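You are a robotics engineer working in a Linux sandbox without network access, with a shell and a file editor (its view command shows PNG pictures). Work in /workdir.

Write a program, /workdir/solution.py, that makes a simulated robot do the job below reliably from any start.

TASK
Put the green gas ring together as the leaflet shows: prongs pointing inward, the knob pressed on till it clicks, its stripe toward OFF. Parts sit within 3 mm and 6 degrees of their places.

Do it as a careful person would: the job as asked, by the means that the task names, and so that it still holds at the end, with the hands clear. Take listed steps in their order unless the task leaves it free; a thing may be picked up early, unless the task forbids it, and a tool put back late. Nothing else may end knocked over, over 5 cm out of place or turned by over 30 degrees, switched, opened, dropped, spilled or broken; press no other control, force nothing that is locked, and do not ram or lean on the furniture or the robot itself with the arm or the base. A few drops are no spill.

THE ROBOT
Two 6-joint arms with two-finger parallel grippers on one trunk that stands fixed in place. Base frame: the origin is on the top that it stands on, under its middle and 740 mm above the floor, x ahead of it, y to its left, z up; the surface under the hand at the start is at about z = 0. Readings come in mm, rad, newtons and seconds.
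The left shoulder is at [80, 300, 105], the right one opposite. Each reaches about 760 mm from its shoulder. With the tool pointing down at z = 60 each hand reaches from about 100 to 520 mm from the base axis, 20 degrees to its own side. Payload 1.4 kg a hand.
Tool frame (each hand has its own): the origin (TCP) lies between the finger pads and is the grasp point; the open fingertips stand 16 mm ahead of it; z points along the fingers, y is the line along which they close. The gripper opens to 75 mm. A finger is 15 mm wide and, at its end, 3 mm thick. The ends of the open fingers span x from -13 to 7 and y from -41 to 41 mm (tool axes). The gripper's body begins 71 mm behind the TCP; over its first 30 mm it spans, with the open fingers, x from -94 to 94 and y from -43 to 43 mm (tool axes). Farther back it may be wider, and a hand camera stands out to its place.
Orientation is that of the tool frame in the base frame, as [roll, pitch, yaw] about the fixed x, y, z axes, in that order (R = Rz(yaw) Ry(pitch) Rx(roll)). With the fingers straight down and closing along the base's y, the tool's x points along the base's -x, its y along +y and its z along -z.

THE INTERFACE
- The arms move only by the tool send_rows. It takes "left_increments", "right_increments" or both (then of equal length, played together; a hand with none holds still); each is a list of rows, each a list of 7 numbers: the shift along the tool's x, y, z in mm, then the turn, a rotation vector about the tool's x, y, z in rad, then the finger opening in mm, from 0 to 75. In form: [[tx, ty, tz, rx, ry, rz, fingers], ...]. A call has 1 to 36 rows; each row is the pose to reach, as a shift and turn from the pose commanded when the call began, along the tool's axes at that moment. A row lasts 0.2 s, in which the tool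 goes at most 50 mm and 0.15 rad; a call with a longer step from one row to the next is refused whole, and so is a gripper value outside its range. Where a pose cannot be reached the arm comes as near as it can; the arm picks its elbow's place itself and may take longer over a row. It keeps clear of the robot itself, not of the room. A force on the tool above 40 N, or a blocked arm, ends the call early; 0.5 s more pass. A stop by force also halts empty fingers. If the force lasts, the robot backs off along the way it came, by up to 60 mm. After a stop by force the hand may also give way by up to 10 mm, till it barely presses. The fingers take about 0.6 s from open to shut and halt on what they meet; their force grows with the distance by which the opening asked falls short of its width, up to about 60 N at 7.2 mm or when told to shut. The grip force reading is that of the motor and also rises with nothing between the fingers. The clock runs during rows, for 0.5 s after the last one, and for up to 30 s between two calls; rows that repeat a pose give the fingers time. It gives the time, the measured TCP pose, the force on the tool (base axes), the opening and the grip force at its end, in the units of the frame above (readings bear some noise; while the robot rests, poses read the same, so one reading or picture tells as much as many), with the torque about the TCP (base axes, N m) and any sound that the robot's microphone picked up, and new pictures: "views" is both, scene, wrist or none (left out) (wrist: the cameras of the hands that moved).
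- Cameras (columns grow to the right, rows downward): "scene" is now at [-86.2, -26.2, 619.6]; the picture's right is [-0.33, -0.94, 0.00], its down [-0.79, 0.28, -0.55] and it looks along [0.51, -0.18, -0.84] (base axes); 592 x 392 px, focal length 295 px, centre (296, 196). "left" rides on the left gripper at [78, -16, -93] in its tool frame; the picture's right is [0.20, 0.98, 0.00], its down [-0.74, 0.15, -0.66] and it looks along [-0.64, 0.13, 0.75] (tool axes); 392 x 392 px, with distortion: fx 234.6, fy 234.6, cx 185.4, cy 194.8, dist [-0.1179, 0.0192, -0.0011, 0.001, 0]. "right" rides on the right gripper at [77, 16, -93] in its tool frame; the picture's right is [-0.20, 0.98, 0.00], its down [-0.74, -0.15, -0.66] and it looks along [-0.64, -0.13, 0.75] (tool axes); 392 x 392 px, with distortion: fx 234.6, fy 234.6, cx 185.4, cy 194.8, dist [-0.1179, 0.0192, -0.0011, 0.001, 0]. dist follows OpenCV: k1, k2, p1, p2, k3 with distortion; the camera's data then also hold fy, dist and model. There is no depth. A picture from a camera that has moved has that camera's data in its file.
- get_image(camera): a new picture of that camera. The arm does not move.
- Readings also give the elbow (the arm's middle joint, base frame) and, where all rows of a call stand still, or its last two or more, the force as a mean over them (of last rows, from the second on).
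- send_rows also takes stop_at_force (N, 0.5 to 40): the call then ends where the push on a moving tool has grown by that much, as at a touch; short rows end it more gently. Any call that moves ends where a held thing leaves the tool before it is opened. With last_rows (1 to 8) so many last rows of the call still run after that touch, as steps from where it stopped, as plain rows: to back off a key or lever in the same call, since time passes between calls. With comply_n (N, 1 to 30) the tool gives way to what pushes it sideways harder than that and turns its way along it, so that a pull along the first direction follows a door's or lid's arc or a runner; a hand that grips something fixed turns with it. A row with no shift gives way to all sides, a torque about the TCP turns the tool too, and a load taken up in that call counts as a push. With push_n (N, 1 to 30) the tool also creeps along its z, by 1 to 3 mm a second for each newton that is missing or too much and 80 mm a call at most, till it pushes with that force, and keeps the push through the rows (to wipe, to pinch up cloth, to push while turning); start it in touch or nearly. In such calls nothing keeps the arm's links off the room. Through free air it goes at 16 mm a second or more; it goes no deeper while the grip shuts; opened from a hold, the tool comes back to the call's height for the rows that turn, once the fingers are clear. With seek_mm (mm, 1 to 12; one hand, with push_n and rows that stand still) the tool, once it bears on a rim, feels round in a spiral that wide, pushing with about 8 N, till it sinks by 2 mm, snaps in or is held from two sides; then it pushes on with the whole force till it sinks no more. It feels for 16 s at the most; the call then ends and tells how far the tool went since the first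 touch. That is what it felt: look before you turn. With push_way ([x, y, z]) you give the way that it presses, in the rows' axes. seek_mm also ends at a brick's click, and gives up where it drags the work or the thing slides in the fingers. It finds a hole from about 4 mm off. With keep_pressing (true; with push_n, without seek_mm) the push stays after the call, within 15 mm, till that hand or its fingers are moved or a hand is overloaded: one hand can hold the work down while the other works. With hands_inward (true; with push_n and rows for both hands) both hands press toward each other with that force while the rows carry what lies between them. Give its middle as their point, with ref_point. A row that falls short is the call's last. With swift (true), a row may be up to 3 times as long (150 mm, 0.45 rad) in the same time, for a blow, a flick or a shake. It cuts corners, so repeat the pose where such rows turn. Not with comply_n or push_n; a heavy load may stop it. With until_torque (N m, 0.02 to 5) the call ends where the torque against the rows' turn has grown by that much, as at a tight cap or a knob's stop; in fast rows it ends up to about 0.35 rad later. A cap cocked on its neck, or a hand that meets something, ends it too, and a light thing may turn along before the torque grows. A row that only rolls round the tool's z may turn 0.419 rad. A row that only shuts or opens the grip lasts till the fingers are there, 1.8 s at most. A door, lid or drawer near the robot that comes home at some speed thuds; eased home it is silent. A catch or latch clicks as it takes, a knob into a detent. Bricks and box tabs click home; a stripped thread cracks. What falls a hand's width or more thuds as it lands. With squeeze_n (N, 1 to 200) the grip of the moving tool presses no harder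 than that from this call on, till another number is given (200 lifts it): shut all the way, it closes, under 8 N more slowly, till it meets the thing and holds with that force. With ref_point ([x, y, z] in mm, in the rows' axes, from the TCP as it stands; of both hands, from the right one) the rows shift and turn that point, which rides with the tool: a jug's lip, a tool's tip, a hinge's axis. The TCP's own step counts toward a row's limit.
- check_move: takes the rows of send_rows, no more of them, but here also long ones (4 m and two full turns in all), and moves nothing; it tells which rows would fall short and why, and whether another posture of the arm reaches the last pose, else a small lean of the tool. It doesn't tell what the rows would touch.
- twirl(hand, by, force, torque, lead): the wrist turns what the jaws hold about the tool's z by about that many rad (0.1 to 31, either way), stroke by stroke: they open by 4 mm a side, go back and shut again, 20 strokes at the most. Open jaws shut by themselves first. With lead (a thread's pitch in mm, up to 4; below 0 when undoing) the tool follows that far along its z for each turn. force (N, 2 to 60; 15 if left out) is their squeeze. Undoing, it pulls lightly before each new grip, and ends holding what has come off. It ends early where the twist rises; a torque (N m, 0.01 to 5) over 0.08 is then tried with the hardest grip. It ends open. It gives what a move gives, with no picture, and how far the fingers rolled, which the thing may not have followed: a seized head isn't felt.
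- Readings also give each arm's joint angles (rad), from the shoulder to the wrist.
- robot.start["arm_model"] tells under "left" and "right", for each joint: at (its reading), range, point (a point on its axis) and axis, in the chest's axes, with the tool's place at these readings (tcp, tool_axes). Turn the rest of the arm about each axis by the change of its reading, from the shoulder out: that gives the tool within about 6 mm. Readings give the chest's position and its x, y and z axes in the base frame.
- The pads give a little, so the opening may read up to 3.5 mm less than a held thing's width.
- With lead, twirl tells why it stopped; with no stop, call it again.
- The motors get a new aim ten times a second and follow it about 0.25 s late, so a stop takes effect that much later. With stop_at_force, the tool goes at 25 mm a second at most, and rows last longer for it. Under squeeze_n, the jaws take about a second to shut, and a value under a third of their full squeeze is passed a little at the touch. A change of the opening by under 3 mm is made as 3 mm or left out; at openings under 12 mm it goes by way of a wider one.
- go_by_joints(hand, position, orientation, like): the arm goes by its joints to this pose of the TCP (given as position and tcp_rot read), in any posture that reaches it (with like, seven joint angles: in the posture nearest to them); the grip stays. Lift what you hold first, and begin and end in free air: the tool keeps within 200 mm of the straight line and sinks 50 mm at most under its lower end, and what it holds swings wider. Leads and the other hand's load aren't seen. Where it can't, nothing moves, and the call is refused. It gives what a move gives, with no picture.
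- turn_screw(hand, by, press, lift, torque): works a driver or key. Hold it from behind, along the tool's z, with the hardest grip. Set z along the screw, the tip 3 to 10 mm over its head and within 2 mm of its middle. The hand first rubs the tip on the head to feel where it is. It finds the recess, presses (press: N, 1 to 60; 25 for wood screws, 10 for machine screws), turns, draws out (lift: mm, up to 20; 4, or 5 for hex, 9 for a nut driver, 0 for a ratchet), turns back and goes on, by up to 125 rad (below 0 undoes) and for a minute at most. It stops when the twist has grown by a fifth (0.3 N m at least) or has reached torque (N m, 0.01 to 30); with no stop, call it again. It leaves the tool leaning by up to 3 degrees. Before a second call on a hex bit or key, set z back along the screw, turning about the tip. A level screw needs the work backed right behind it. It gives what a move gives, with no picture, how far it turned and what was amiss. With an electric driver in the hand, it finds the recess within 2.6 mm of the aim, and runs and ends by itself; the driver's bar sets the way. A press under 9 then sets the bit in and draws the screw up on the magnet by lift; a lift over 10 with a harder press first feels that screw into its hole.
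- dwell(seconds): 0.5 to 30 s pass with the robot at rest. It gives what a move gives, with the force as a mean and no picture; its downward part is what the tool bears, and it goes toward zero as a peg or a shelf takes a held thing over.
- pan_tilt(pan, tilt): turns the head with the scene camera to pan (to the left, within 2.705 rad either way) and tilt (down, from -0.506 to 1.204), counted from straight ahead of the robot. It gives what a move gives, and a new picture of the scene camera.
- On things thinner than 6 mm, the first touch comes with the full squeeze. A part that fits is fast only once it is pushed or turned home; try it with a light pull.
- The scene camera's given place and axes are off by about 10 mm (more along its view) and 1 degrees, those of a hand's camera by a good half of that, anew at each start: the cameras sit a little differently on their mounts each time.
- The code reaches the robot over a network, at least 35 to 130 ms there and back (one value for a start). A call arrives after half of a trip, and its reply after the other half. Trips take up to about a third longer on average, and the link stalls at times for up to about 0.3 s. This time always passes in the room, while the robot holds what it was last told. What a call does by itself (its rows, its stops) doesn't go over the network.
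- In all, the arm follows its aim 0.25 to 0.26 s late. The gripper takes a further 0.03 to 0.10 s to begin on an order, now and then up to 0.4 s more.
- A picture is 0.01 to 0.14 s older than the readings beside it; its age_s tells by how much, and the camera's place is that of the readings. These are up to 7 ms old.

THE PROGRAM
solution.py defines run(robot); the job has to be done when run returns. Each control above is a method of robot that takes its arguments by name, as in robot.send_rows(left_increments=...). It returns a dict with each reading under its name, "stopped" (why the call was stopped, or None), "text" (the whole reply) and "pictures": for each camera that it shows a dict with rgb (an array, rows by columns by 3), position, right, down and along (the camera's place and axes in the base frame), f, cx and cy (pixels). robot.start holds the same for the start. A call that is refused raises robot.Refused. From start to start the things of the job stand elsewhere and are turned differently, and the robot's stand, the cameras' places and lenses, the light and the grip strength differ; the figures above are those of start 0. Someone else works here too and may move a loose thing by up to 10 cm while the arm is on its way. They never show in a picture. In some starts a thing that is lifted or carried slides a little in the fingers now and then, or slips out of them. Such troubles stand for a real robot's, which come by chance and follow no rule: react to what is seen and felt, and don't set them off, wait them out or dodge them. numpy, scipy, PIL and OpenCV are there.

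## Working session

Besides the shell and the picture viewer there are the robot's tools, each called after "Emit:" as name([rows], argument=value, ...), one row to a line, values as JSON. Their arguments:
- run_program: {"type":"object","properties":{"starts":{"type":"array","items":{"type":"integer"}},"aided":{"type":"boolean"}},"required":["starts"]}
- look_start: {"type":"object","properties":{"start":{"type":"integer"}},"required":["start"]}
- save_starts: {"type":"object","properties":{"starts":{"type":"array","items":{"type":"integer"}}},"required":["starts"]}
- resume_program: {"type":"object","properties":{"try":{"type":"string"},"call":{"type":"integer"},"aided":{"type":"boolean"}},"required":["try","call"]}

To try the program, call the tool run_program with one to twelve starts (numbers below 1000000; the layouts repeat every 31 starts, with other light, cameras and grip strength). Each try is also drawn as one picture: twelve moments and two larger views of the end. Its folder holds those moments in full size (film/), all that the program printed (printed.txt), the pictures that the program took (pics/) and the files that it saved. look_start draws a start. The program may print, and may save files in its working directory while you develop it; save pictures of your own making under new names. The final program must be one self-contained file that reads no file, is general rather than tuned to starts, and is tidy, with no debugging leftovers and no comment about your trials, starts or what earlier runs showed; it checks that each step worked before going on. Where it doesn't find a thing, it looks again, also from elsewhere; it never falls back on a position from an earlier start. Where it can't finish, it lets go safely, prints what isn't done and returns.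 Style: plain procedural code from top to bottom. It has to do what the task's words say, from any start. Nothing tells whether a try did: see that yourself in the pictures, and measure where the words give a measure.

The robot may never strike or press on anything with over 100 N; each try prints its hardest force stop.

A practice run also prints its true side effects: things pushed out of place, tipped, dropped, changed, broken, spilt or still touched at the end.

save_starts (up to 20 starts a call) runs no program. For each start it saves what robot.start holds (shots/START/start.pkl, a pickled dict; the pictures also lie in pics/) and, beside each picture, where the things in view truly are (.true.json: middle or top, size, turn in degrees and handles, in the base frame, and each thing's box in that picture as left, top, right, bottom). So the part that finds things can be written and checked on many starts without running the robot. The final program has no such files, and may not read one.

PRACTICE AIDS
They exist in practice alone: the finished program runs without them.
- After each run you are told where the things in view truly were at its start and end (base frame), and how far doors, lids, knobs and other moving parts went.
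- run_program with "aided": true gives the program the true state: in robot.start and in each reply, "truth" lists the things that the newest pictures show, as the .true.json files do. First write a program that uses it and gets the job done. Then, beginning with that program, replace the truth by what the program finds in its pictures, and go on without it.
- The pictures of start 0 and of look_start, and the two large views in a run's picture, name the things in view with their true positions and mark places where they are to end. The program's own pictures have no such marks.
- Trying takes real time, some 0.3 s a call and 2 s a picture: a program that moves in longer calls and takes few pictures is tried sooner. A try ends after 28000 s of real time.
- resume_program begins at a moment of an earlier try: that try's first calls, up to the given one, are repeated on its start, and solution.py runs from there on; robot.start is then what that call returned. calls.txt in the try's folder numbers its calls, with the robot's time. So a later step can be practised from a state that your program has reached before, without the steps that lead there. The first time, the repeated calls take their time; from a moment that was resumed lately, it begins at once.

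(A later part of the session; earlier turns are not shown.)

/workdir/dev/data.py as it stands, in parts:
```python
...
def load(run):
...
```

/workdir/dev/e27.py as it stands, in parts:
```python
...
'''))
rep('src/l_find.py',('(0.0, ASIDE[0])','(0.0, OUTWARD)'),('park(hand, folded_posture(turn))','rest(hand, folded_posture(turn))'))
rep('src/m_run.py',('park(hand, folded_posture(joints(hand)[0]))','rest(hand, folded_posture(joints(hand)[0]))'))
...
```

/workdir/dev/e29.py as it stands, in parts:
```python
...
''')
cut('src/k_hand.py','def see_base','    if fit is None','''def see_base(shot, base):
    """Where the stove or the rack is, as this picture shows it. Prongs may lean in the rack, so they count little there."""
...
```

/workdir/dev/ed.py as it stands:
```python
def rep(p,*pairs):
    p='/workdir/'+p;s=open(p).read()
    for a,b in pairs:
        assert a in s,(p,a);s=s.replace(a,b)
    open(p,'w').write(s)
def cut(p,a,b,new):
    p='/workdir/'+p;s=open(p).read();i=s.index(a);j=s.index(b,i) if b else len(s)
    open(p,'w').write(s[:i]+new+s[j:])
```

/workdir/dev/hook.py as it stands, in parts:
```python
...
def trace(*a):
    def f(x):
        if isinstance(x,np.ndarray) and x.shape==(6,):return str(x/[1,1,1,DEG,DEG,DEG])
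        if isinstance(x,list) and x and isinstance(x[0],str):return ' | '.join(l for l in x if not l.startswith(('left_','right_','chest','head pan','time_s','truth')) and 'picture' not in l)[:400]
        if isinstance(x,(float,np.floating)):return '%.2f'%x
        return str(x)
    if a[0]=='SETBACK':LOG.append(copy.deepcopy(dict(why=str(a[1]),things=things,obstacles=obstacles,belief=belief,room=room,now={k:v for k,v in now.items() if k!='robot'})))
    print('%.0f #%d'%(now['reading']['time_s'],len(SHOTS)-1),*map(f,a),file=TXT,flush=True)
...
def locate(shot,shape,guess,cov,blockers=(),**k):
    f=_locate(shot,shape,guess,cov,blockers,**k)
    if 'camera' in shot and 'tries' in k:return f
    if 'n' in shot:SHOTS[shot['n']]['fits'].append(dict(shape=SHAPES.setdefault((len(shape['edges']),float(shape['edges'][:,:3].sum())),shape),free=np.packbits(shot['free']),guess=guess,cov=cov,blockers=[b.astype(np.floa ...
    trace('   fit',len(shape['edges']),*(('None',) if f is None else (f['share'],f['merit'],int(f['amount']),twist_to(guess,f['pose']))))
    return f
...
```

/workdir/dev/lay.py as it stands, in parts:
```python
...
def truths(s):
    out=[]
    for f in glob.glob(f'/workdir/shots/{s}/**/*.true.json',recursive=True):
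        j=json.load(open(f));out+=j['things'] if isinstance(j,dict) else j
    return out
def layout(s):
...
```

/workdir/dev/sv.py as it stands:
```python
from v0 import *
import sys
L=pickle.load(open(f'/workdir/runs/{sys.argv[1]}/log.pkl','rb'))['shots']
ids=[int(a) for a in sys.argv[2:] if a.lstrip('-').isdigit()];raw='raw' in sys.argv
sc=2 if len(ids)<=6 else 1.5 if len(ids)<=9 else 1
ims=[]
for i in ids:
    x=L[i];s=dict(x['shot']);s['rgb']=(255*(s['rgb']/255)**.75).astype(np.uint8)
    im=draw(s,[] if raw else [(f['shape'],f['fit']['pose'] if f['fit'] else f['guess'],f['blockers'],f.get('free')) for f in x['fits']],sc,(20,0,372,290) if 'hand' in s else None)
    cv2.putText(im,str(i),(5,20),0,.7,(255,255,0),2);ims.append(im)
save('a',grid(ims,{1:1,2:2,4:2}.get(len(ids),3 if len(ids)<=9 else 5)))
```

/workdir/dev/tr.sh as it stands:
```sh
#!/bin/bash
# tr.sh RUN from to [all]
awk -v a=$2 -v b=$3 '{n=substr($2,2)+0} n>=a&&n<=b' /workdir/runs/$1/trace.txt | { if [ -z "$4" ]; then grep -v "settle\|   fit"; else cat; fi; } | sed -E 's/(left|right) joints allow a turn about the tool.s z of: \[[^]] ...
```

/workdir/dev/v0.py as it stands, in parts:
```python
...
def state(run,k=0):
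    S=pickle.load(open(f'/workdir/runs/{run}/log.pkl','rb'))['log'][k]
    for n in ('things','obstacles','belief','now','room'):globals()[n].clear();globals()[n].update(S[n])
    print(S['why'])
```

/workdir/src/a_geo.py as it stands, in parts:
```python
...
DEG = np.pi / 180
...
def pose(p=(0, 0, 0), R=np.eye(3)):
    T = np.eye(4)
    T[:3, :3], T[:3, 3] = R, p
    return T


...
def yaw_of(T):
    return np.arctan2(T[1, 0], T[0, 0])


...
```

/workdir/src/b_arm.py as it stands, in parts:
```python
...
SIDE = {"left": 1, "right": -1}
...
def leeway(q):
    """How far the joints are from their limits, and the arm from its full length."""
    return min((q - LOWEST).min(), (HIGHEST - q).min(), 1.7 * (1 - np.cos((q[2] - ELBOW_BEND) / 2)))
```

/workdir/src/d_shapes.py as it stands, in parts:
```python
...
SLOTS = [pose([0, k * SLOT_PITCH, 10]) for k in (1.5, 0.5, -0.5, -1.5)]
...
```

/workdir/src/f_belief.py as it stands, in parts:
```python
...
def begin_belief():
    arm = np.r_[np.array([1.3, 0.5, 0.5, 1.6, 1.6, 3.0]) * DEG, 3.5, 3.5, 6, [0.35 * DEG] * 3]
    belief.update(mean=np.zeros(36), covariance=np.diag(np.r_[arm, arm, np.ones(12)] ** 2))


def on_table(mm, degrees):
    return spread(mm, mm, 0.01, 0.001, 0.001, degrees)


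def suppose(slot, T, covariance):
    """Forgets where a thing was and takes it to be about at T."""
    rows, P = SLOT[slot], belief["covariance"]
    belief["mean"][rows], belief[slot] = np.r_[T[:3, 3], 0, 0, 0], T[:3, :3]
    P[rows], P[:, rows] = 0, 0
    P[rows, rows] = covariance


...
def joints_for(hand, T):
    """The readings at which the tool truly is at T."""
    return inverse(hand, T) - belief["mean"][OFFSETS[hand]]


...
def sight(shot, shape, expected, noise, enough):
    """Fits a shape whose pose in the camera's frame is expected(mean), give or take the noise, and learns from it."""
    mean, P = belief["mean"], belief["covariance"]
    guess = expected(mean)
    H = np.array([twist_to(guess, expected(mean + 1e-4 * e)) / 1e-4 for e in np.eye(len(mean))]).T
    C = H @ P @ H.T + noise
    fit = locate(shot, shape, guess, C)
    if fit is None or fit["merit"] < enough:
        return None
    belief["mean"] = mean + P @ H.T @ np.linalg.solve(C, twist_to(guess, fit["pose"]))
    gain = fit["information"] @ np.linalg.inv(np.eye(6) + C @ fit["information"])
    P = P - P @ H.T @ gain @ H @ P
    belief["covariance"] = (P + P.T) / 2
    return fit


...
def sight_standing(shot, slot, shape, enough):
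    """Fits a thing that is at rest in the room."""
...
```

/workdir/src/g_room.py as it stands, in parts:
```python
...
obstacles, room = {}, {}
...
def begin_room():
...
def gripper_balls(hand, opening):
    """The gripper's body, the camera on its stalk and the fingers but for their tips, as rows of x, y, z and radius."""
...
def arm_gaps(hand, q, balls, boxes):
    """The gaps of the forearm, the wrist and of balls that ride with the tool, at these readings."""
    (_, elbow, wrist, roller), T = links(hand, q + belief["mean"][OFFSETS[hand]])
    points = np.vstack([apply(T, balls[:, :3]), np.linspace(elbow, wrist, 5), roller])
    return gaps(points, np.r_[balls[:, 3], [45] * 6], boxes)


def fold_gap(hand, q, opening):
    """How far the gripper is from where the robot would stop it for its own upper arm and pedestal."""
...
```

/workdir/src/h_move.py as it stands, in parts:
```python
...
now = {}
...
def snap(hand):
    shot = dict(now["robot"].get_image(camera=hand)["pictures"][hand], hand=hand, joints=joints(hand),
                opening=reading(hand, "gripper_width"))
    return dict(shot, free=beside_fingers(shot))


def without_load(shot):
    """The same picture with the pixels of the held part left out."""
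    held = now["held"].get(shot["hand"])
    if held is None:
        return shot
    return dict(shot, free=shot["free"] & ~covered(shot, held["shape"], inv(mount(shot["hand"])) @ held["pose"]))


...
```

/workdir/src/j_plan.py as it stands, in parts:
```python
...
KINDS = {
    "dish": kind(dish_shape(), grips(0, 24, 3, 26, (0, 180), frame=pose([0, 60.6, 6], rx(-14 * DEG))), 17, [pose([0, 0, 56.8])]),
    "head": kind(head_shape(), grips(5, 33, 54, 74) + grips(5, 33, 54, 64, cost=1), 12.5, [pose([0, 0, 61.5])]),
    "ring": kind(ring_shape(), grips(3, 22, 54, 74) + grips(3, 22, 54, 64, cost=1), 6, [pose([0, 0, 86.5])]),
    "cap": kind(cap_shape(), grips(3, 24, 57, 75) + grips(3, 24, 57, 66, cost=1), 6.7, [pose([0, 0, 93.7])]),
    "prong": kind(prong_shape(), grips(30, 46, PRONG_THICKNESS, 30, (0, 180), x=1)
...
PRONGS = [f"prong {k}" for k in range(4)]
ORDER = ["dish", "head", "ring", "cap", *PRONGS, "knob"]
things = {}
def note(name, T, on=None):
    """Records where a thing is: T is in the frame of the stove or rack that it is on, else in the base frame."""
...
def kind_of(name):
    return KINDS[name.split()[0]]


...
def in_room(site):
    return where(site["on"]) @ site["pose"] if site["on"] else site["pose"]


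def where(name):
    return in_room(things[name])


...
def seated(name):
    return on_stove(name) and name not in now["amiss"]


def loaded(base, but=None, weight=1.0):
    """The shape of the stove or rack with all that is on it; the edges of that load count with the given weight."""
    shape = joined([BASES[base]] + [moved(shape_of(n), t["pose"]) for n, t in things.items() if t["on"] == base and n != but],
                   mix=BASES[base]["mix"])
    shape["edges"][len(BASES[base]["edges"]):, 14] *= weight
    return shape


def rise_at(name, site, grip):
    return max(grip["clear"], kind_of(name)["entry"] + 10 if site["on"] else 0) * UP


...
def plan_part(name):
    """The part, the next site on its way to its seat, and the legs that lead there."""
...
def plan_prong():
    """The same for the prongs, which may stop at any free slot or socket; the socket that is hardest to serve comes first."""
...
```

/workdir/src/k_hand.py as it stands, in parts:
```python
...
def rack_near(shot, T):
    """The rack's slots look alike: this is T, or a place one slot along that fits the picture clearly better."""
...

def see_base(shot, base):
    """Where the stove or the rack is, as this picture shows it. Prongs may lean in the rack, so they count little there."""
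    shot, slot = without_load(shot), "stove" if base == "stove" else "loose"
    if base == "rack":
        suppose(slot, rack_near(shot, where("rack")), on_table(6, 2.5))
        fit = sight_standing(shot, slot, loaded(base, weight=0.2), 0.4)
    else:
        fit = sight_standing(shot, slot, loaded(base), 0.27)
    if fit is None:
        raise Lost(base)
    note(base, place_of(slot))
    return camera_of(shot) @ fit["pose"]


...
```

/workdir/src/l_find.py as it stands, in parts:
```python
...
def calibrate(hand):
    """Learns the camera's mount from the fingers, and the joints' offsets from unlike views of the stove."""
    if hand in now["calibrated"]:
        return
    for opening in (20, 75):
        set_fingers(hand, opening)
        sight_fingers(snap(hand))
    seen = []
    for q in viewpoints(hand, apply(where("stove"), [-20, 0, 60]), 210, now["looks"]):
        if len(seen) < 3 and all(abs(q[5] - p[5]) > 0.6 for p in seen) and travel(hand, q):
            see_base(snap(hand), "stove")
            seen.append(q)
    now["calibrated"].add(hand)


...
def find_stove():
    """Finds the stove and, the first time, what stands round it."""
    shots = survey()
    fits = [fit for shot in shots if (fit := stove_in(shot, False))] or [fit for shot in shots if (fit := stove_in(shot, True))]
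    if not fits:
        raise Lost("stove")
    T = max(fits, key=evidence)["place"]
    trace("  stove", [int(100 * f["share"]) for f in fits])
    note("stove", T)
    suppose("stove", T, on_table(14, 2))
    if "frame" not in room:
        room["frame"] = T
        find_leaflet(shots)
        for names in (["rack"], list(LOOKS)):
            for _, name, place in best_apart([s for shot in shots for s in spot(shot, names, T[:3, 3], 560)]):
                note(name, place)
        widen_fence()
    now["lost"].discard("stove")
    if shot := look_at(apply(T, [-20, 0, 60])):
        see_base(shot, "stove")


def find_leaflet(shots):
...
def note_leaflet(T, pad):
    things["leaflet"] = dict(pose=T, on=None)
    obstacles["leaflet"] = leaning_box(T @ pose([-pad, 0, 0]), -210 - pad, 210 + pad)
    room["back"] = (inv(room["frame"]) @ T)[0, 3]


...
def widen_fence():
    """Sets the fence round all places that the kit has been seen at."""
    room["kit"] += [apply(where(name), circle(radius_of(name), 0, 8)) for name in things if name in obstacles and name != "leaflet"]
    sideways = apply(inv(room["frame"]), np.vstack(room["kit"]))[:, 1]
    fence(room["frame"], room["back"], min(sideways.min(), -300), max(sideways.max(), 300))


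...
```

```bash
cd /workdir/dev; export OMP_NUM_THREADS=1 OPENBLAS_NUM_THREADS=1; cp -r ../src src_bak7; python3 - <<'E'
from ed import *
rep('src/f_belief.py',
("3.5, 3.5, 6, [0.35","3.5, 3.5, 7, [0.35"),
("""    fit = locate(shot, shape, guess, C)
    if fit is None or""","""    fit = locate(shot, shape, guess, C)
    while fit and fit["share"] < 0.55 and (again := locate(shot, shape, fit["pose"], C / 2, tries=10)):
        if again["share"] < fit["share"] + 0.06:
            break
        fit = again
    if fit is None or"""))
rep('src/k_hand.py',
('''def see_base(shot, base):
    """Where the stove or the rack is, as this picture shows it. Prongs may lean in the rack, so they count little there."""
    shot, slot = without_load(shot), "stove" if base == "stove" else "loose"
    if base == "rack":
        suppose(slot, rack_near(shot, where("rack")), on_table(6, 2.5))
        fit = sight_standing(shot, slot, loaded(base, weight=0.2), 0.4)
    else:
        fit = sight_standing(shot, slot, loaded(base), 0.27)
''','''def see_base(shot, base, afresh=False):
    """Where the stove or the rack is, as this picture shows it. If that is ill known, its own edges have to show clearly."""
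    shot, slot = without_load(shot), "stove" if base == "stove" else "loose"
    if base == "rack":
        suppose(slot, rack_near(shot, where("rack")), on_table(6, 2.5))
    if base == "rack" or afresh:
        fit = sight_standing(shot, slot, loaded(base, weight=0.2), 0.4)
    else:
        fit = sight_standing(shot, slot, loaded(base), 0.23)
'''))
rep('src/l_find.py',('see_base(snap(hand), "stove")','see_base(snap(hand), "stove", afresh=True)'),
('''        see_base(shot, "stove")

''','''        see_base(shot, "stove", afresh=True)

'''))
E
cat > q20.py <<'E'
from v0 import *
from lay import layout
import sys
def setup(s,rng=None,noise=0):
    L=layout(s);begin_belief();begin_room();things.clear();now.clear();now.update({'last place':{},'amiss':set(),'failed grips':[],'held':{}})
    things.update({name: dict(pose=slot, on="rack") for name, slot in zip(PRONGS, SLOTS)})
    for n,T in L.items():
        if n!='leaflet':note(n,pose(np.r_[rng.normal(0,noise,2),0])@T if noise else T)
    room['frame']=L['stove'];note_leaflet(L.get('leaflet',L['stove']@pose([170,0,0])),8);widen_fence()
    return L
if __name__=='__main__':
  for s in range(int(sys.argv[1]),31,2):
    setup(s);txt=[];t0=time.time()
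    for n in ORDER:
        if n not in things:txt.append(n+'?');continue
        t=''
        for it in range(5):
            if n in PRONGS and sum(map(seated,PRONGS))>int(n[-1]):break
            if n not in PRONGS and seated(n):break
            try:m,site,lg=plan_prong() if n in PRONGS else plan_part(n)
            except Setback:
                t+='FAIL'
                if n not in PRONGS:note(n,kind_of(n)['seats'][0],'stove')
                break
            g=lg[0]['grip'];t+='%s%+d(%.0f)'%(lg[0]['hand'][0],round(-np.arcsin(g['pose'][2,0])/DEG),lg[0]['cost']-5);note(m,site['pose'],site['on'])
        txt.append(n[0]+':'+t)
    print(s,' '.join(txt),'%.0fs'%(time.time()-t0),flush=True)
E
python3 q20.py 0 > o0.txt & python3 q20.py 1 > o1.txt; wait; cat o0.txt o1.txt | sort -n
```

```text
0 d:r+8(2) h:r+8(2) r:r+8(1) c:r+8(2) p:r+0(2) p:r+8(2)r-10(3) p:r+0(2) p:r+8(2) k:r+8(2) 6s
1 d:l+8(2) h:l+8(1) r:l+16(2) c:l+8(1) p:l-10(3) p:l+23(2)l+0(3) p:l+0(3) p:l+8(1) k:l+8(1) 4s
2 d:l+8(2) h:l+8(2) ring? c:l+16(2) p:r+16(2) p:l+16(3)r+16(1) p:l-10(3)l+29(3) p:r+16(1) k:l+23(2) 5s
3 d:l+8(2) h:l+8(2) r:l-19(3) c:l+16(1) p:r+16(2) p:l+16(3)r+16(2) p:l+8(2)r+16(2) p:l+8(2)r+16(2) k:r+29(3) 6s
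4 d:l+8(2) h:r+23(2) r:l+16(1) c:l-19(2) p:r+23(16) p:r+23(16) p:r+16(2) p:l-19(5)r+8(2) k:r+8(2) 6s
5 d:l+8(2) h:l+8(1) r:l+16(1) c:l+8(2) p:l+0(2) p:l+16(1)l+0(2) p:l+0(2) p:l+8(2) k:l-10(2) 5s
6 d:l+8(2) h:r+8(2) r:r+23(2) c:r+0(2) p:r-10(3) p:r+16(2)r+0(3) p:r+0(3) p:r-10(2) k:r-10(2) 6s
7 d:l+8(2) h:r+23(2) r:r-10(2) c:r+8(2) p:r+0(2) p:r+16(2)r+0(2) p:r+0(2) p:r+8(1) k:r-10(2) 6s
8 d:l+8(2) h:l+8(2) r:l+8(1) c:l+8(2) p:r+23(2) p:l+16(3)r+23(2) p:l+8(2)l+23(3) p:r+23(2) k:l+29(2) 6s
9 d:l+8(2) h:l+8(2) r:l+29(2) c:l+8(1) p:l+8(2) p:l+8(2)l-10(3) p:l+8(2) p:l+8(1) k:l+8(2) 5s
10 d:l+8(2) h:l+8(2) r:l+0(2) c:l+23(2) p:l+0(3) p:r+16(2) p:l+8(2)r+16(2) p:l+16(2)r+16(1) k:l+0(2) 6s
11 d:l+8(2) h:l+8(1) r:l+16(1) c:l+8(1) p:l+16(3) p:l+8(2) p:l+8(2) p:l+8(1) k:l+8(4) 5s
12 d:l+8(2) h:l+8(2) r:r+8(2) c:r+16(2) p:r+16(2) p:l-19(4)r+0(4) p:r-10(4) p:r+8(1) k:r+8(5) 8s
13 d:l+8(2) h:l+8(2) r:l-10(2) c:l+8(1) p:r+23(2) p:l+16(2)l+0(6) p:r+8(2)l+23(2) p:r+16(1) k:r+16(2) 6s
14 d:l+0(2) h:l+0(2) r:l+23(2) c:l+8(2) p:l+8(2) p:l+8(2)l+8(2) p:l+8(2)l+8(2) p:l+16(1) k:l+0(2) 5s
15 d:l+8(2) h:l+8(1) r:l+16(1) c:l+8(2) p:l+0(3) p:l+16(2)l+0(3) p:l+0(2) p:l+8(2) k:l+8(5) 5s
16 d:l+8(2) h:l+8(1) r:l+0(1) c:l+0(2) p:l+8(2) p:l+8(2)l-19(6) p:l+8(2) p:l+8(2) k:FAIL 16s
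17 d:r+8(2) h:r+8(1) r:r+8(1) c:r+8(1) p:r+34(16) p:r+23(2) p:r+8(4)r+53(6) p:r+39(20) k:r+8(1) 5s
18 d:l+8(2) h:l+8(1) r:l+8(1) c:l+8(2) p:l+0(2) p:l+8(2)l+8(2) p:l+8(2)l+0(2) p:l+8(2) k:l+8(5) 8s
19 d:l+8(2) h:l+23(3) r:l+8(1) c:l+8(2) p:l+8(2) p:l+8(2)l-10(5) p:l+8(2) p:l+8(2) k:l+0(2) 6s
20 d:l+8(2) h:l+8(2) r:l-19(4) c:l+0(2) p:r+23(2) p:l+8(2)l+0(3) p:l+8(2) p:r+23(2) k:l+8(5) 9s
21 d:l+8(2) h:r+8(2) r:l+16(1) c:l+29(2) p:r+16(2) p:l-19(4)r-19(9) p:r-10(5) p:r+16(1) k:l+8(2) 6s
22 d:l+8(2) h:r+8(2) r:l-10(2) c:r+16(2) p:l+46(5) p:r+29(4)r-10(10) p:r-10(6) p:r+16(1) k:l+8(2) 8s
23 d:l+8(2) h:l+0(2) r:l+0(2) c:l+16(1) p:r+16(2) p:l+16(2)l+0(7) p:r+8(2)l+16(2) p:r+16(1) k:r+16(2) 9s
24 d:l+8(2) h:l+8(1) r:l+0(2) c:l+8(1) p:l+8(3) p:l+8(3) p:l+8(2) p:l+0(2) k:l+8(8) 6s
25 d:l+8(2) h:l+0(2) r:l+8(1) c:l+8(2) p:l+8(3) p:l+0(3)l+8(2) p:l+0(2)l+8(3) p:l+16(2) k:l+8(6) 8s
26 d:r+8(2) h:r+8(2) r:r+16(2) c:r+16(2) p:r-19(16) p:r+16(2) p:r+8(3)r+23(3) p:r+23(2) k:r+49(8)r+8(2) 18s
27 d:l+8(2) h:l+8(2) r:l+8(2) c:r+16(2) p:r+16(2) p:l+23(3)r+16(1) p:l-10(3)l+29(3) p:r+16(1) k:r+8(2) 7s
28 d:l+8(2) h:l+8(2) r:l-10(3) c:l+8(1) p:l+8(2) p:l+8(2)l+0(6) p:l+16(3) p:r+23(2) k:l+8(2) 6s
29 d:r+8(2) h:r+8(1) r:r+16(1) c:r+8(2) p:r+8(2) p:r+8(2)r+8(2) p:r+8(2)r+8(2) p:r+8(2) k:r+8(5) 6s
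30 d:l+8(2) h:l+8(2) r:l+8(2) c:r+16(2) p:r+16(2) p:l+16(2)r+16(1) p:l+16(2)l+34(3) p:r+16(1) k:r+8(2) 7s
```

```bash
cd /workdir/dev; export OMP_NUM_THREADS=1 OPENBLAS_NUM_THREADS=1; cat > q21.py <<'E'
from q20 import *
import v0
for s in (16,24,25,12,18,20,29):
    L=setup(s)
    for n in ORDER[:4]:note(n,kind_of(n)['seats'][0],'stove')
    for n,T in zip(PRONGS,KINDS['prong']['seats']):note(n,T,'stove')
    name='knob';site=dict(pose=KINDS['knob']['seats'][0],on='stove')
    print(s,'spindle',in_room(site)[:3,3].round(),round(yaw_of(where('stove'))/DEG),'knob',where('knob')[:3,3].round())
    names=[n for n in obstacles if n!=name];boxes=[obstacles[n] for n in names]
    res=[];T=in_room(site)
    for hand in SIDE:
      for grip in kind_of(name)['grips']:
        balls=gripper_balls(hand,grip['opening']);rise=pose(rise_at(name,site,grip))
        hold=T@grip['pose'];q=joints_for(hand,hold);ab=joints_for(hand,rise@hold)
        lw=min(leeway(q),leeway(ab))
        if lw<-0.1:continue
        g=arm_gaps(hand,q,balls,boxes)
        res.append((lw,min(fold_gap(hand,q,grip['opening']),fold_gap(hand,ab,grip['opening'])),g.min(),names[g.argmin()],hand,round(-np.arcsin(grip['pose'][2,0])/DEG),grip['opening'],q))
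    res.sort(key=lambda r:-min(r[0]*300,r[1]+2,r[2]-3))
    for r in res[:(8 if s==16 else 2)]:print('   %.3f %.1f %.1f'%r[:3],*r[3:])
E
python3 q21.py; cd ..; python3 dev/sum.py 025 | grep start47 | cut -c1-600
```

```text
16 spindle [196. 385.  60.] 1 knob [519. 211.   0.]
   0.267 23.8 24.6 left left 8 32 [-0.51 -0.41  2.27  1.15  1.51 -0.48]
   0.206 28.2 15.7 prong 3 left 0 32 [-0.45 -0.27  2.21  1.21  1.57 -0.43]
   0.134 40.2 14.2 stove left 8 52 [-0.68 -0.45  2.34  1.28  1.71  1.79]
   0.188 46.1 14.2 stove left 8 52 [-0.68 -0.43  2.33  1.23  1.71  1.43]
   0.325 19.0 14.2 stove left 8 52 [-0.58 -0.4   2.31  1.09  1.59  0.14]
   0.234 44.4 14.2 stove left 8 52 [-0.45 -0.42  2.32  1.18  1.44 -1.13]
   0.239 44.6 14.2 stove left 8 52 [-0.67 -0.42  2.32  1.17  1.69  1.09]
   0.308 19.9 14.0 prong 2 left 8 52 [-0.51 -0.4   2.31  1.11  1.51 -0.48]
24 spindle [160. 260.  60.] -2 knob [366.  36.   0.]
   0.168 13.1 19.7 left left 8 32 [ 0.33 -0.63  2.38  1.26  1.61  0.3 ]
   0.129 15.3 15.7 prong 2 left 0 32 [ 0.28 -0.48  2.34  1.29  1.57  0.25]
25 spindle [161. 362.  60.] 4 knob [197. 147.   0.]
   0.092 9.5 14.2 stove left 8 52 [-0.71 -0.63  2.42  1.33  1.71  1.45]
   0.049 10.5 13.5 stove left 16 52 [-0.5  -0.61  2.41  1.37  1.85  1.67]
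12 spindle [181.  -0.  60.] -2 knob [ 162. -214.    0.]
   0.260 190.9 24.7 stove right 8 32 [1.13 0.21 1.72 1.16 1.7  1.17]
   0.123 182.7 24.7 stove left 8 32 [ 1.24  0.19  1.74  1.26  1.44 -1.94]
18 spindle [156. 386.  60.] 4 knob [440. 153.   0.]
   0.198 15.8 22.2 left left 8 32 [-0.65 -0.54  2.35  1.22  1.49 -0.57]
   0.158 16.7 15.7 prong 2 left 0 32 [-0.57 -0.41  2.3   1.26  1.57 -0.5 ]
20 spindle [172. 165.  60.] 0 knob [355.  -7.   0.]
   0.260 73.4 24.7 stove left 8 32 [ 0.8  -0.35  2.24  1.15  1.67  0.8 ]
   0.298 66.9 24.0 stove left 16 32 [ 0.91 -0.45  2.29  1.12  1.79  0.89]
29 spindle [ 188. -212.   60.] 13 knob [ 438. -503.    0.]
   0.269 37.3 24.7 stove right 8 32 [ 0.56 -0.42  2.29  1.15  1.62  0.33]
   0.330 31.4 24.0 stove right 16 32 [ 0.61 -0.57  2.36  1.09  1.68  0.37]
025_start47 996s  |diL8 4#28 |heL8 <#31 lost sight of the head> Fhe#31 |heL0* Fhe#35 |heL16* Fhe#40 |heL-10 1 |riL0 0 |caL29 1#69 |prL8 1 |prL8 -0 |prL-19 1 |prL0 1 |prL8 1 |knL23e snap#128 0
```

```bash
cd /workdir/dev; export OMP_NUM_THREADS=1 OPENBLAS_NUM_THREADS=1; cat > q22.py <<'E'
from q20 import *
L=setup(16);print({k:(v[:2,3].round(),round(yaw_of(v)/DEG)) for k,v in L.items()})
from lay import truths
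print([(t['centre'],t['yaw']) for t in truths(16) if t['name']=='leaflet'])
state('025_start47',-1);print(where('leaflet')[:2,3],where('stove')[:2,3])
E
python3 q22.py; ls /workdir/shots/16 /workdir/shots/16/pics
```

```text
{'stove': (array([308., 387.]), 1), 'dish': (array([325., 693.]), -167), 'head': (array([110., 582.]), 179), 'ring': (array([193., 548.]), 175), 'cap': (array([414.,  28.]), 169), 'knob': (array([519., 211.]), 83), 'rack': (array([230., 157.]), -22)}
[([569.0, -285.0, 133.0], -90.0), ([569.0, -285.0, 133.0], -90.0), ([569.0, -285.0, 133.0], -90.0)]
end
[505.66 493.35] [305.77 385.16]
/workdir/shots/16:
pics
start.pkl

/workdir/shots/16/pics:
000_left.json
000_left.png
000_left.true.json
000_right.json
000_right.png
000_right.true.json
000_scene.json
000_scene.png
000_scene.true.json
```

View /workdir/runs/025_start47/film.png

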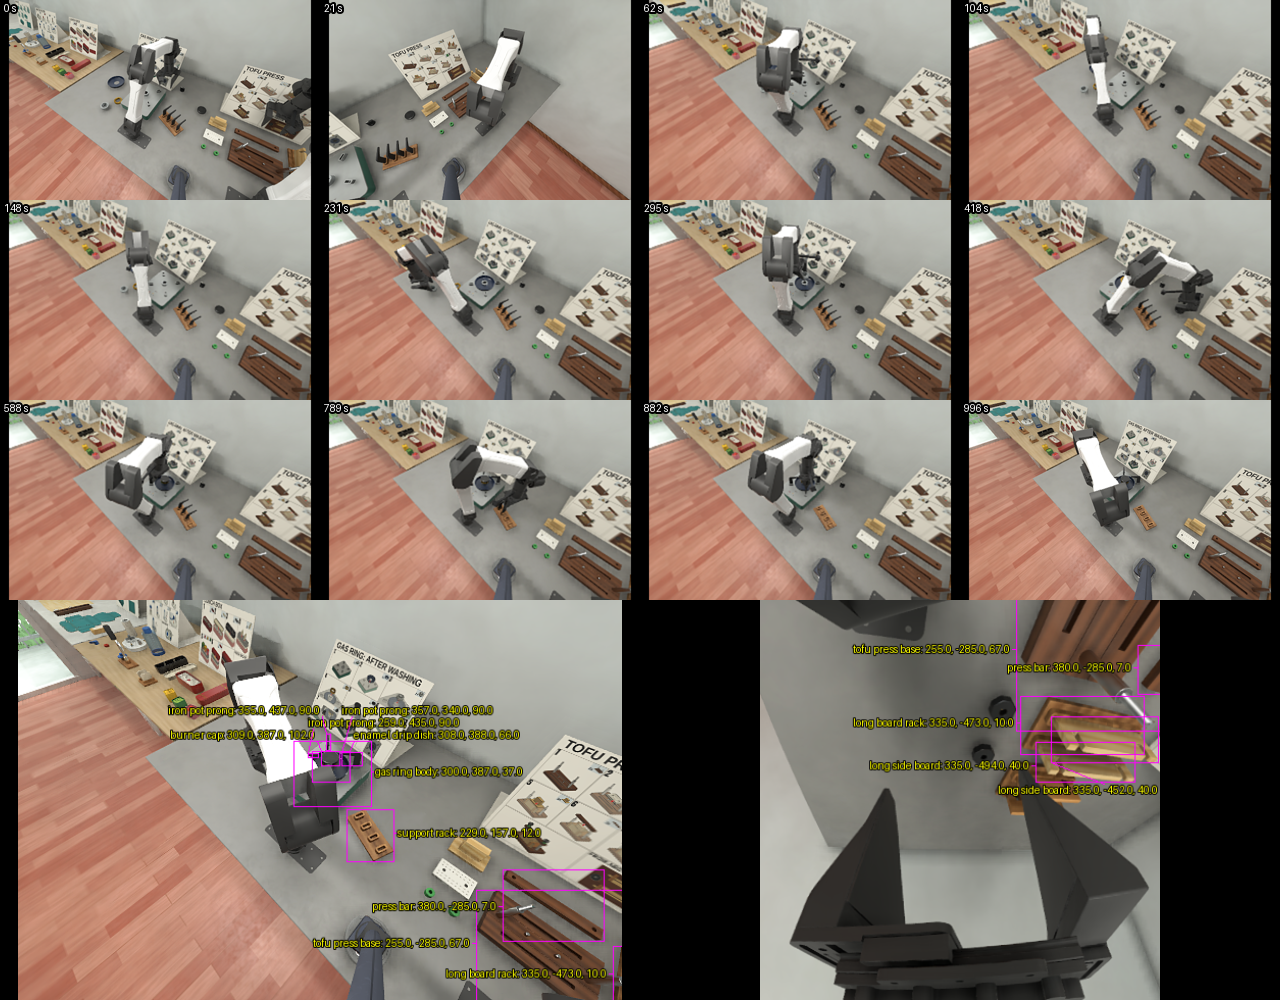

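```bash
cd /workdir; grep -l "left the tool\|has left the fingers" runs/*/trace.txt runs/*/calls.txt 2>/dev/null; for f in $(grep -l "left the tool\|has left the fingers" runs/*/trace.txt); do echo "== $f"; grep -n "LEG\|left the tool\|has left\|SOUND" $f | grep -B1 -A2 "left the tool\|has left" | cut -c1-230 | head -8; done; ls runs | wc -l; for f in runs/*/trace.txt; do grep -c "LEG" $f; done | paste -sd+ | bc
```

```text
runs/022_start47/trace.txt
runs/025_start34/trace.txt
runs/025_start65/trace.txt
runs/026_start34/trace.txt
runs/027_start6/trace.txt
== runs/022_start47/trace.txt
270:606 #89 LEG prong 3 left 6.67 8 6 stove [62. 62.]
2963:4788 #478 STOP stopped in row 9 (left hand): the held thing left the tool; the commanded pose is now the measured one left joints allow a turn about the tool's z of: [2.443, -1.745] | stopped in row 9 (left hand): the held th
2964:4788 #478 SETBACK the left arm was stopped: stopped in row 9 (left hand): the held thing left the tool; the commanded pose is now the measured one
== runs/025_start34/trace.txt
33:169 #25 LEG dish left 6.67 8 3 stove [0. 0.]
44:193 #29 STOP stopped in row 5 (left hand): the held thing left the tool; the commanded pose is now the measured one left joints allow a turn about the tool's z of: [3.142, -1.047] | stopped in row 5 (left hand): the held thing 
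45:194 #29 SETBACK the left arm was stopped: stopped in row 5 (left hand): the held thing left the tool; the commanded pose is now the measured one
50:214 #31 LEG dish left 6.72 0 3 stove [0. 0.]
88:282 #40 LEG head left 6.43 8 54 stove [0. 0.]
== runs/025_start65/trace.txt
80:264 #36 LEG head left 6.42 8 54 stove [0. 0.]
91:291 #39 STOP stopped in row 5 (left hand): the held thing left the tool; the commanded pose is now the measured one left joints allow a turn about the tool's z of: [2.793, -1.396] | stopped in row 5 (left hand): the held thing 
92:292 #39 SETBACK the left arm was stopped: stopped in row 5 (left hand): the held thing left the tool; the commanded pose is now the measured one
97:306 #41 LEG head left 6.35 0 54 stove [0. 0.]
107:326 #45 STOP stopped in row 5 (left hand): the held thing left the tool; the commanded pose is now the measured one left joints allow a turn about the tool's z of: [2.967, -1.222] | stopped in row 5 (left hand): the held thing
108:327 #45 SETBACK the left arm was stopped: stopped in row 5 (left hand): the held thing left the tool; the commanded pose is now the measured one
== runs/026_start34/trace.txt
784:1164 #155 LEG prong 1 left 6.77 8 6 stove [62. 62.]
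797:1192 #159 STOP stopped in row 8 (left hand): the held thing left the tool; the commanded pose is now the measured one left joints allow a turn about the tool's z of: [1.222, -3.142] | stopped in row 8 (left hand): the held thi
798:1192 #159 SETBACK the left arm was stopped: stopped in row 8 (left hand): the held thing left the tool; the commanded pose is now the measured one
== runs/027_start6/trace.txt
282:505 #77 LEG prong 3 right 8.24 -10 7 stove [ 62. -62.]
295:528 #79 STOP stopped in row 11 (right hand): the held thing left the tool; the commanded pose is now the measured one right joints allow a turn about the tool's z of: [2.618, -1.745] | stopped in row 11 (right hand): the held 
296:528 #79 SETBACK the right arm was stopped: stopped in row 11 (right hand): the held thing left the tool; the commanded pose is now the measured one
85bash: bc: command not found
```

```bash
cd /workdir; python3 - <<'E'
import glob,re
for f in sorted(glob.glob('runs/*/trace.txt')):
    t=open(f).read()
    legs=len(re.findall(' LEG ',t));sl=len(re.findall('SETBACK the (left|right) arm was stopped.*left the tool',t));
    if legs>3:print(f[5:-10],legs,sl,len(re.findall('SLID',t)),len([1 for m in re.findall(r'FELT (\S+)',t) if float(m)>3]),end=' | ')
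E
echo; dev/tr.sh 027_start6 76 100 | cut -c1-200 | head -60; cat runs/027_start6/calls.txt | tail -5
```

```text
012_start13 5 0 0 0 | 013_start13 7 0 0 0 | 016_start13 5 0 0 0 | 016_start19 5 0 6 0 | 017_start13 5 0 0 0 | 017_start19 9 0 1 0 | 018_start0 10 0 3 0 | 018_start13 11 0 1 0 | 021_start17 7 0 0 0 | 021_start18 9 0 3 0 | 021_start26 7 0 5 0 | 021_start3 6 0 7 0 | 022_start32 8 0 3 0 | 022_start34 6 0 93 0 | 022_start47 6 1 17 0 | 022_start48 9 0 47 0 | 022_start49 12 0 11 0 | 022_start57 33 0 2 0 | 023_start32 5 0 0 0 | 023_start34 7 0 0 0 | 023_start47 5 0 0 0 | 024_start34 4 0 0 0 | 024_start48 4 0 0 0 | 025_start32 11 0 2 0 | 025_start34 10 1 3 0 | 025_start47 13 0 0 0 | 025_start48 11 0 2 0 | 025_start57 12 0 2 0 | 025_start70 11 0 0 0 | 025_start79 9 0 1 0 | 026_start13 6 0 0 0 | 026_start19 7 0 0 0 | 026_start32 5 0 0 0 | 026_start34 5 1 1 0 | 026_start47 5 0 1 0 | 026_start48 6 0 0 0 | 026_start57 7 0 3 0 | 026_start70 6 0 0 0 | 027_start11 9 0 0 0 | 027_start14 11 0 3 1 | 027_start15 10 0 0 1 | 027_start2 12 0 1 0 | 027_start23 12 0 1 1 | 027_start5 10 0 0 0 | 027_start6 5 1 2 0 | 027_start65 13 0 1 1 | 027_start70 11 0 1 0 | 027_start79 11 0 3 0 | 027_start9 10 0 1 0 | 
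498 #76 placed cap 0.51 304 [-0.23  0.26 -1.07  1.06  1.06  0.  ]
505 #77 LEG prong 3 right 8.24 -10 7 stove [ 62. -62.]
522 #79 grip prong 3 [0.23 0.2  0.34 0.47 0.86 0.14]
528 #79 STOP stopped in row 11 (right hand): the held thing left the tool;   stopped in row 11 (right hand): the held thing left the tool; 
528 #79 SETBACK the right arm was stopped: stopped in row 11 (right hand): the held thing left the tool; 
535 #80 placed prong 3 0.35 120 [-0.01 -0.94  0.09  4.23 -0.5   4.92]
541 #81 placed prong 3 0.18 169 [-0.03  1.48 -2.03 -6.83 -0.06  3.75]
551 #82 placed prong 3 0.11 172 [-1.81  0.51 -1.35 -3.13 -1.03  3.39]
554 #83 placed prong 3 0.22 164 [-1.5  -3.25 -1.87  9.2  -5.55 -3.71]
560 #84 placed prong 3 0.20 162 [ 0.1   1.49 -1.09 -3.82  0.84  3.26]
563 #85 placed prong 3 0.23 162 [-1.31  3.17 -1.36 -2.9  -4.26  2.17]
570 #86 placed prong 3 0.09 177 [-0.2  -1.36 -1.81  2.72  2.21 -1.39]
574 #87 placed prong 3 0.16 98 [-1.55 -1.92 -3.14  7.54 -4.15  1.15]
578 #88 placed prong 3 0.20 134 [-0.91 -0.11  0.37  0.63 -0.17 -5.66]
584 #89 placed prong 3 0.32 142 [-0.04  0.52 -0.58  6.96 -0.83 -2.19]
592 #89 real 978 cpu 122
422 584.4 s send_rows
423 584.5 s get_image
424 584.9 s check_move
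425 590.3 s send_rows
426 591.9 s send_rows
```

View /workdir/runs/027_start6/film.png

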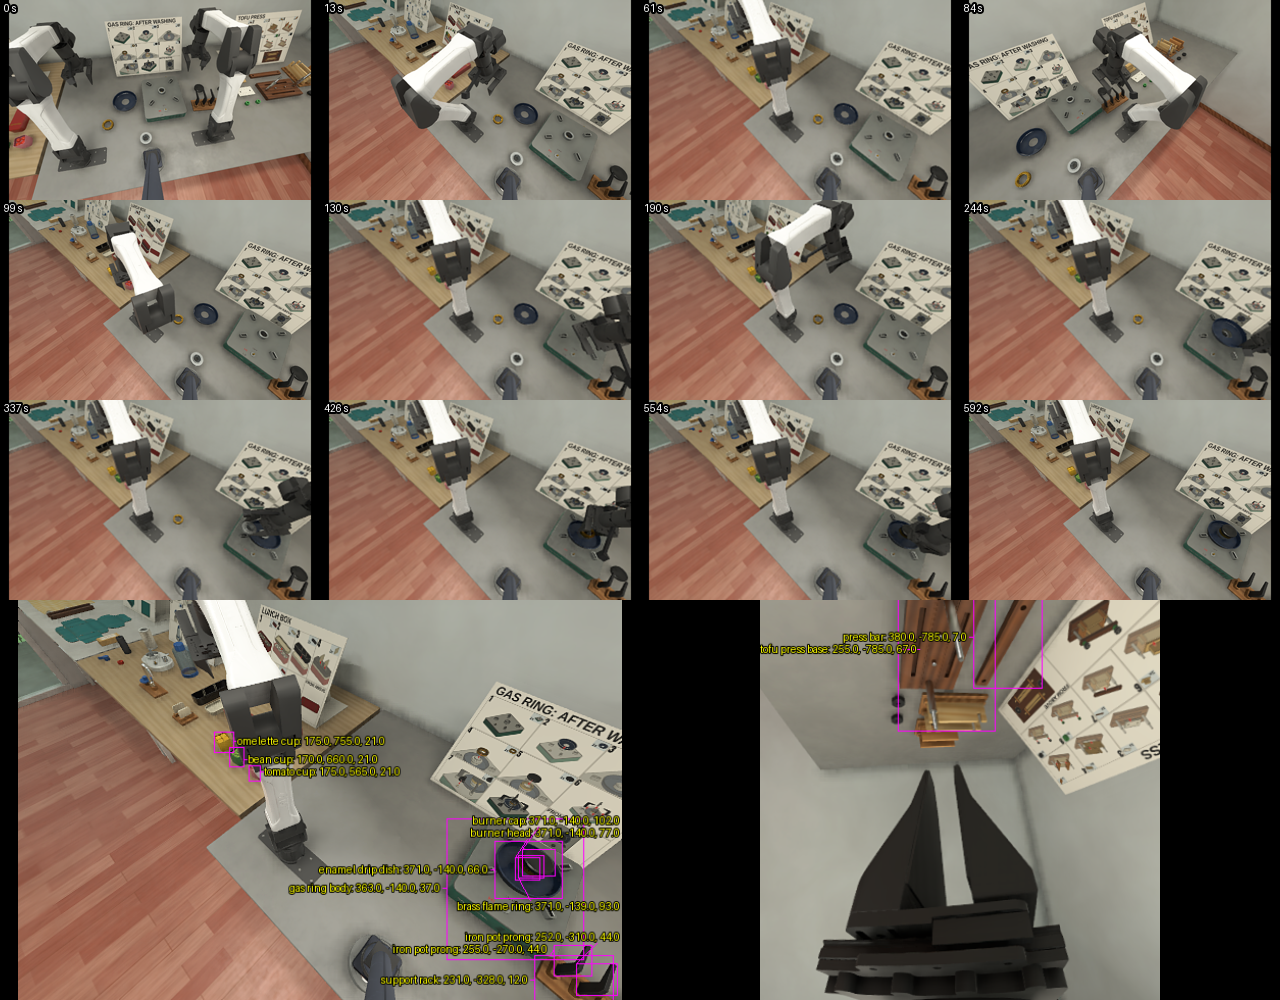

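```bash
cd /workdir/dev; export OMP_NUM_THREADS=1 OPENBLAS_NUM_THREADS=1; cat > q23.py <<'E'
from v0 import *
for r,a,b in (('027_start6',79,90),('026_start34',158,175)):
    D=pickle.load(open(f'/workdir/runs/{r}/log.pkl','rb'));L=D['shots'];seen=set()
    for i in range(a,min(b,len(L))):
        for t in L[i].get('truth') or []:
            k=(t['name'],tuple(t['centre']))
            if k not in seen and ('prong' in t['name'] or 'rack' in t['name'] or 'body' in t['name']):seen.add(k);print(r,i,{k:v for k,v in t.items() if k not in('box','handles')})
    print('tool at last held shot',L[a]['tool'][:3,3]);S=[s for s in D['log'] if 'left the tool' in s['why']][0];print(S['now']['reading']['text'][:900])
E
python3 q23.py; python3 sv.py 027_start6 80 81 82 83 84 85 86 87 88 raw
```

```text
027_start6 79 {'name': 'gas ring body', 'centre': [363.0, -140.0, 37.0], 'size': [206.0, 270.0, 74.0], 'yaw': -90.0, 'tilt': 0, 'foot_top_z': [0.0, 74.0]}
027_start6 79 {'name': 'iron pot prong', 'centre': [255.0, -270.0, 44.0], 'size': [62.0, 6.0, 68.0], 'yaw': 176.0, 'tilt': 0, 'foot_top_z': [10.0, 78.0]}
027_start6 79 {'name': 'iron pot prong', 'centre': [252.0, -310.0, 44.0], 'size': [62.0, 6.0, 68.0], 'yaw': 176.0, 'tilt': 0, 'foot_top_z': [10.0, 78.0]}
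027_start6 79 {'name': 'iron pot prong', 'centre': [250.0, -349.0, 44.0], 'size': [62.0, 6.0, 68.0], 'yaw': 176.0, 'tilt': 0, 'foot_top_z': [10.0, 78.0]}
027_start6 79 {'name': 'iron pot prong', 'centre': [247.0, -389.0, 44.0], 'size': [62.0, 6.0, 68.0], 'yaw': 176.0, 'tilt': 0, 'foot_top_z': [10.0, 78.0]}
027_start6 79 {'name': 'support rack', 'centre': [231.0, -328.0, 12.0], 'size': [155.0, 68.0, 24.0], 'yaw': -94.0, 'tilt': 0, 'foot_top_z': [0.0, 24.0]}
027_start6 80 {'name': 'iron pot prong', 'centre': [249.0, -349.0, 44.0], 'size': [62.0, 6.0, 68.0], 'yaw': 176.0, 'tilt': 0, 'foot_top_z': [10.0, 78.0]}
027_start6 80 {'name': 'iron pot prong', 'centre': [252.0, -389.0, 19.0], 'size': [62.0, 6.0, 68.0], 'yaw': 176.0, 'tilt': 70, 'foot_top_z': [-21.0, 60.0]}
tool at last held shot [ 235.17 -390.21   57.59]
time_s: 528.4
left_position: [183.8, 576.8, 330.9]
left_tcp_rot: [3.139, 0.639, -1.999]
left_contact_force: [-0.3, -0.3, -0.1]
left_torque: [0.02, 0.0, 0.01]
left_gripper_width: 74.7
left_grip_force: 0.0
left_joint angles: [-1.152, -0.002, 0.0, 1.011, 1.492, 1.567, -0.007]
left_elbow: [67.9, 318.1, 368.9]
right_position: [227.5, -386.9, 88.3]
right_tcp_rot: [3.107, -0.203, 3.112]
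right_contact_force: [-0.1, -0.7, 0.0]
right_torque: [0.01, 0.01, -0.01]
right_gripper_width: 0.0
right_grip_force: 41.1
right_joint angles: [-0.372, 0.037, 0.0, 1.99, 1.316, 1.606, -0.335]
right_elbow: [88.0, -311.2, 368.8]
chest position: [-0.1, -0.1, 105.0]
chest axes: [[1.0, 0.0, 0.0], [0.0, 1.0, 0.0], [0.0, 0.0, 1.0]]
head pan, tilt: [0.75, 0.949]
026_start34 158 {'name': 'gas ring body', 'centre': [331.0, 110.0, 37.0], 'size': [206.0, 270.0, 74.0], 'yaw': -96.0, 'tilt': 0, 'foot_top_z': [0.0, 74.0]}
026_start34 158 {'name': 'iron pot prong', 'centre': [382.0, 57.0, 90.0], 'size': [62.0, 6.0, 68.0], 'yaw': -53.0, 'tilt': 0, 'foot_top_z': [56.0, 124.0]}
026_start34 158 {'name': 'iron pot prong', 'centre': [285.0, 66.0, 90.0], 'size': [62.0, 6.0, 68.0], 'yaw': -141.0, 'tilt': 0, 'foot_top_z': [56.0, 124.0]}
026_start34 158 {'name': 'iron pot prong', 'centre': [342.0, -165.0, 44.0], 'size': [62.0, 6.0, 68.0], 'yaw': -155.0, 'tilt': 0, 'foot_top_z': [10.0, 78.0]}
026_start34 158 {'name': 'iron pot prong', 'centre': [359.0, -201.0, 44.0], 'size': [62.0, 6.0, 68.0], 'yaw': -155.0, 'tilt': 0, 'foot_top_z': [10.0, 78.0]}
026_start34 158 {'name': 'support rack', 'centre': [315.0, -155.0, 12.0], 'size': [155.0, 68.0, 24.0], 'yaw': -65.0, 'tilt': 0, 'foot_top_z': [0.0, 24.0]}
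026_start34 159 {'name': 'iron pot prong', 'centre': [286.0, 66.0, 119.0], 'size': [62.0, 6.0, 68.0], 'yaw': -141.0, 'tilt': 0, 'foot_top_z': [85.0, 153.0]}
026_start34 160 {'name': 'iron pot prong', 'centre': [296.0, 136.0, 63.0], 'size': [62.0, 6.0, 68.0], 'yaw': -66.0, 'tilt': 77, 'foot_top_z': [42.0, 84.0]}
tool at last held shot [266.45  56.68 119.52]
time_s: 1192.2
left_position: [292.8, 92.6, 165.7]
left_tcp_rot: [-3.14, 0.157, 1.504]
left_contact_force: [0.5, -0.6, 0.5]
left_torque: [-0.05, 0.03, -0.03]
left_gripper_width: 0.0
left_grip_force: 36.4
left_joint angles: [0.77, 0.182, 0.0, 1.449, 1.412, 1.45, -0.86]
left_elbow: [108.1, 252.9, 365.1]
right_position: [184.2, -579.3, 331.0]
right_tcp_rot: [-3.134, 0.635, 1.99]
right_contact_force: [0.7, 0.8, -0.6]
right_torque: [-0.02, -0.02, 0.0]
right_gripper_width: 20.6
right_grip_force: 0.1
right_joint angles: [-1.148, 0.014, 0.0, 0.995, 1.499, 1.58, 0.003]
right_elbow: [70.0, -321.0, 369.0]
chest position: [-0.0, -0.0, 104.9]
chest axes: [[1.0, 0.0, 0.0], [0.0, 1.0, 0.0], [0.0, 0.0, 1.0]]
head pan, tilt: [0.752, 0.948]
```

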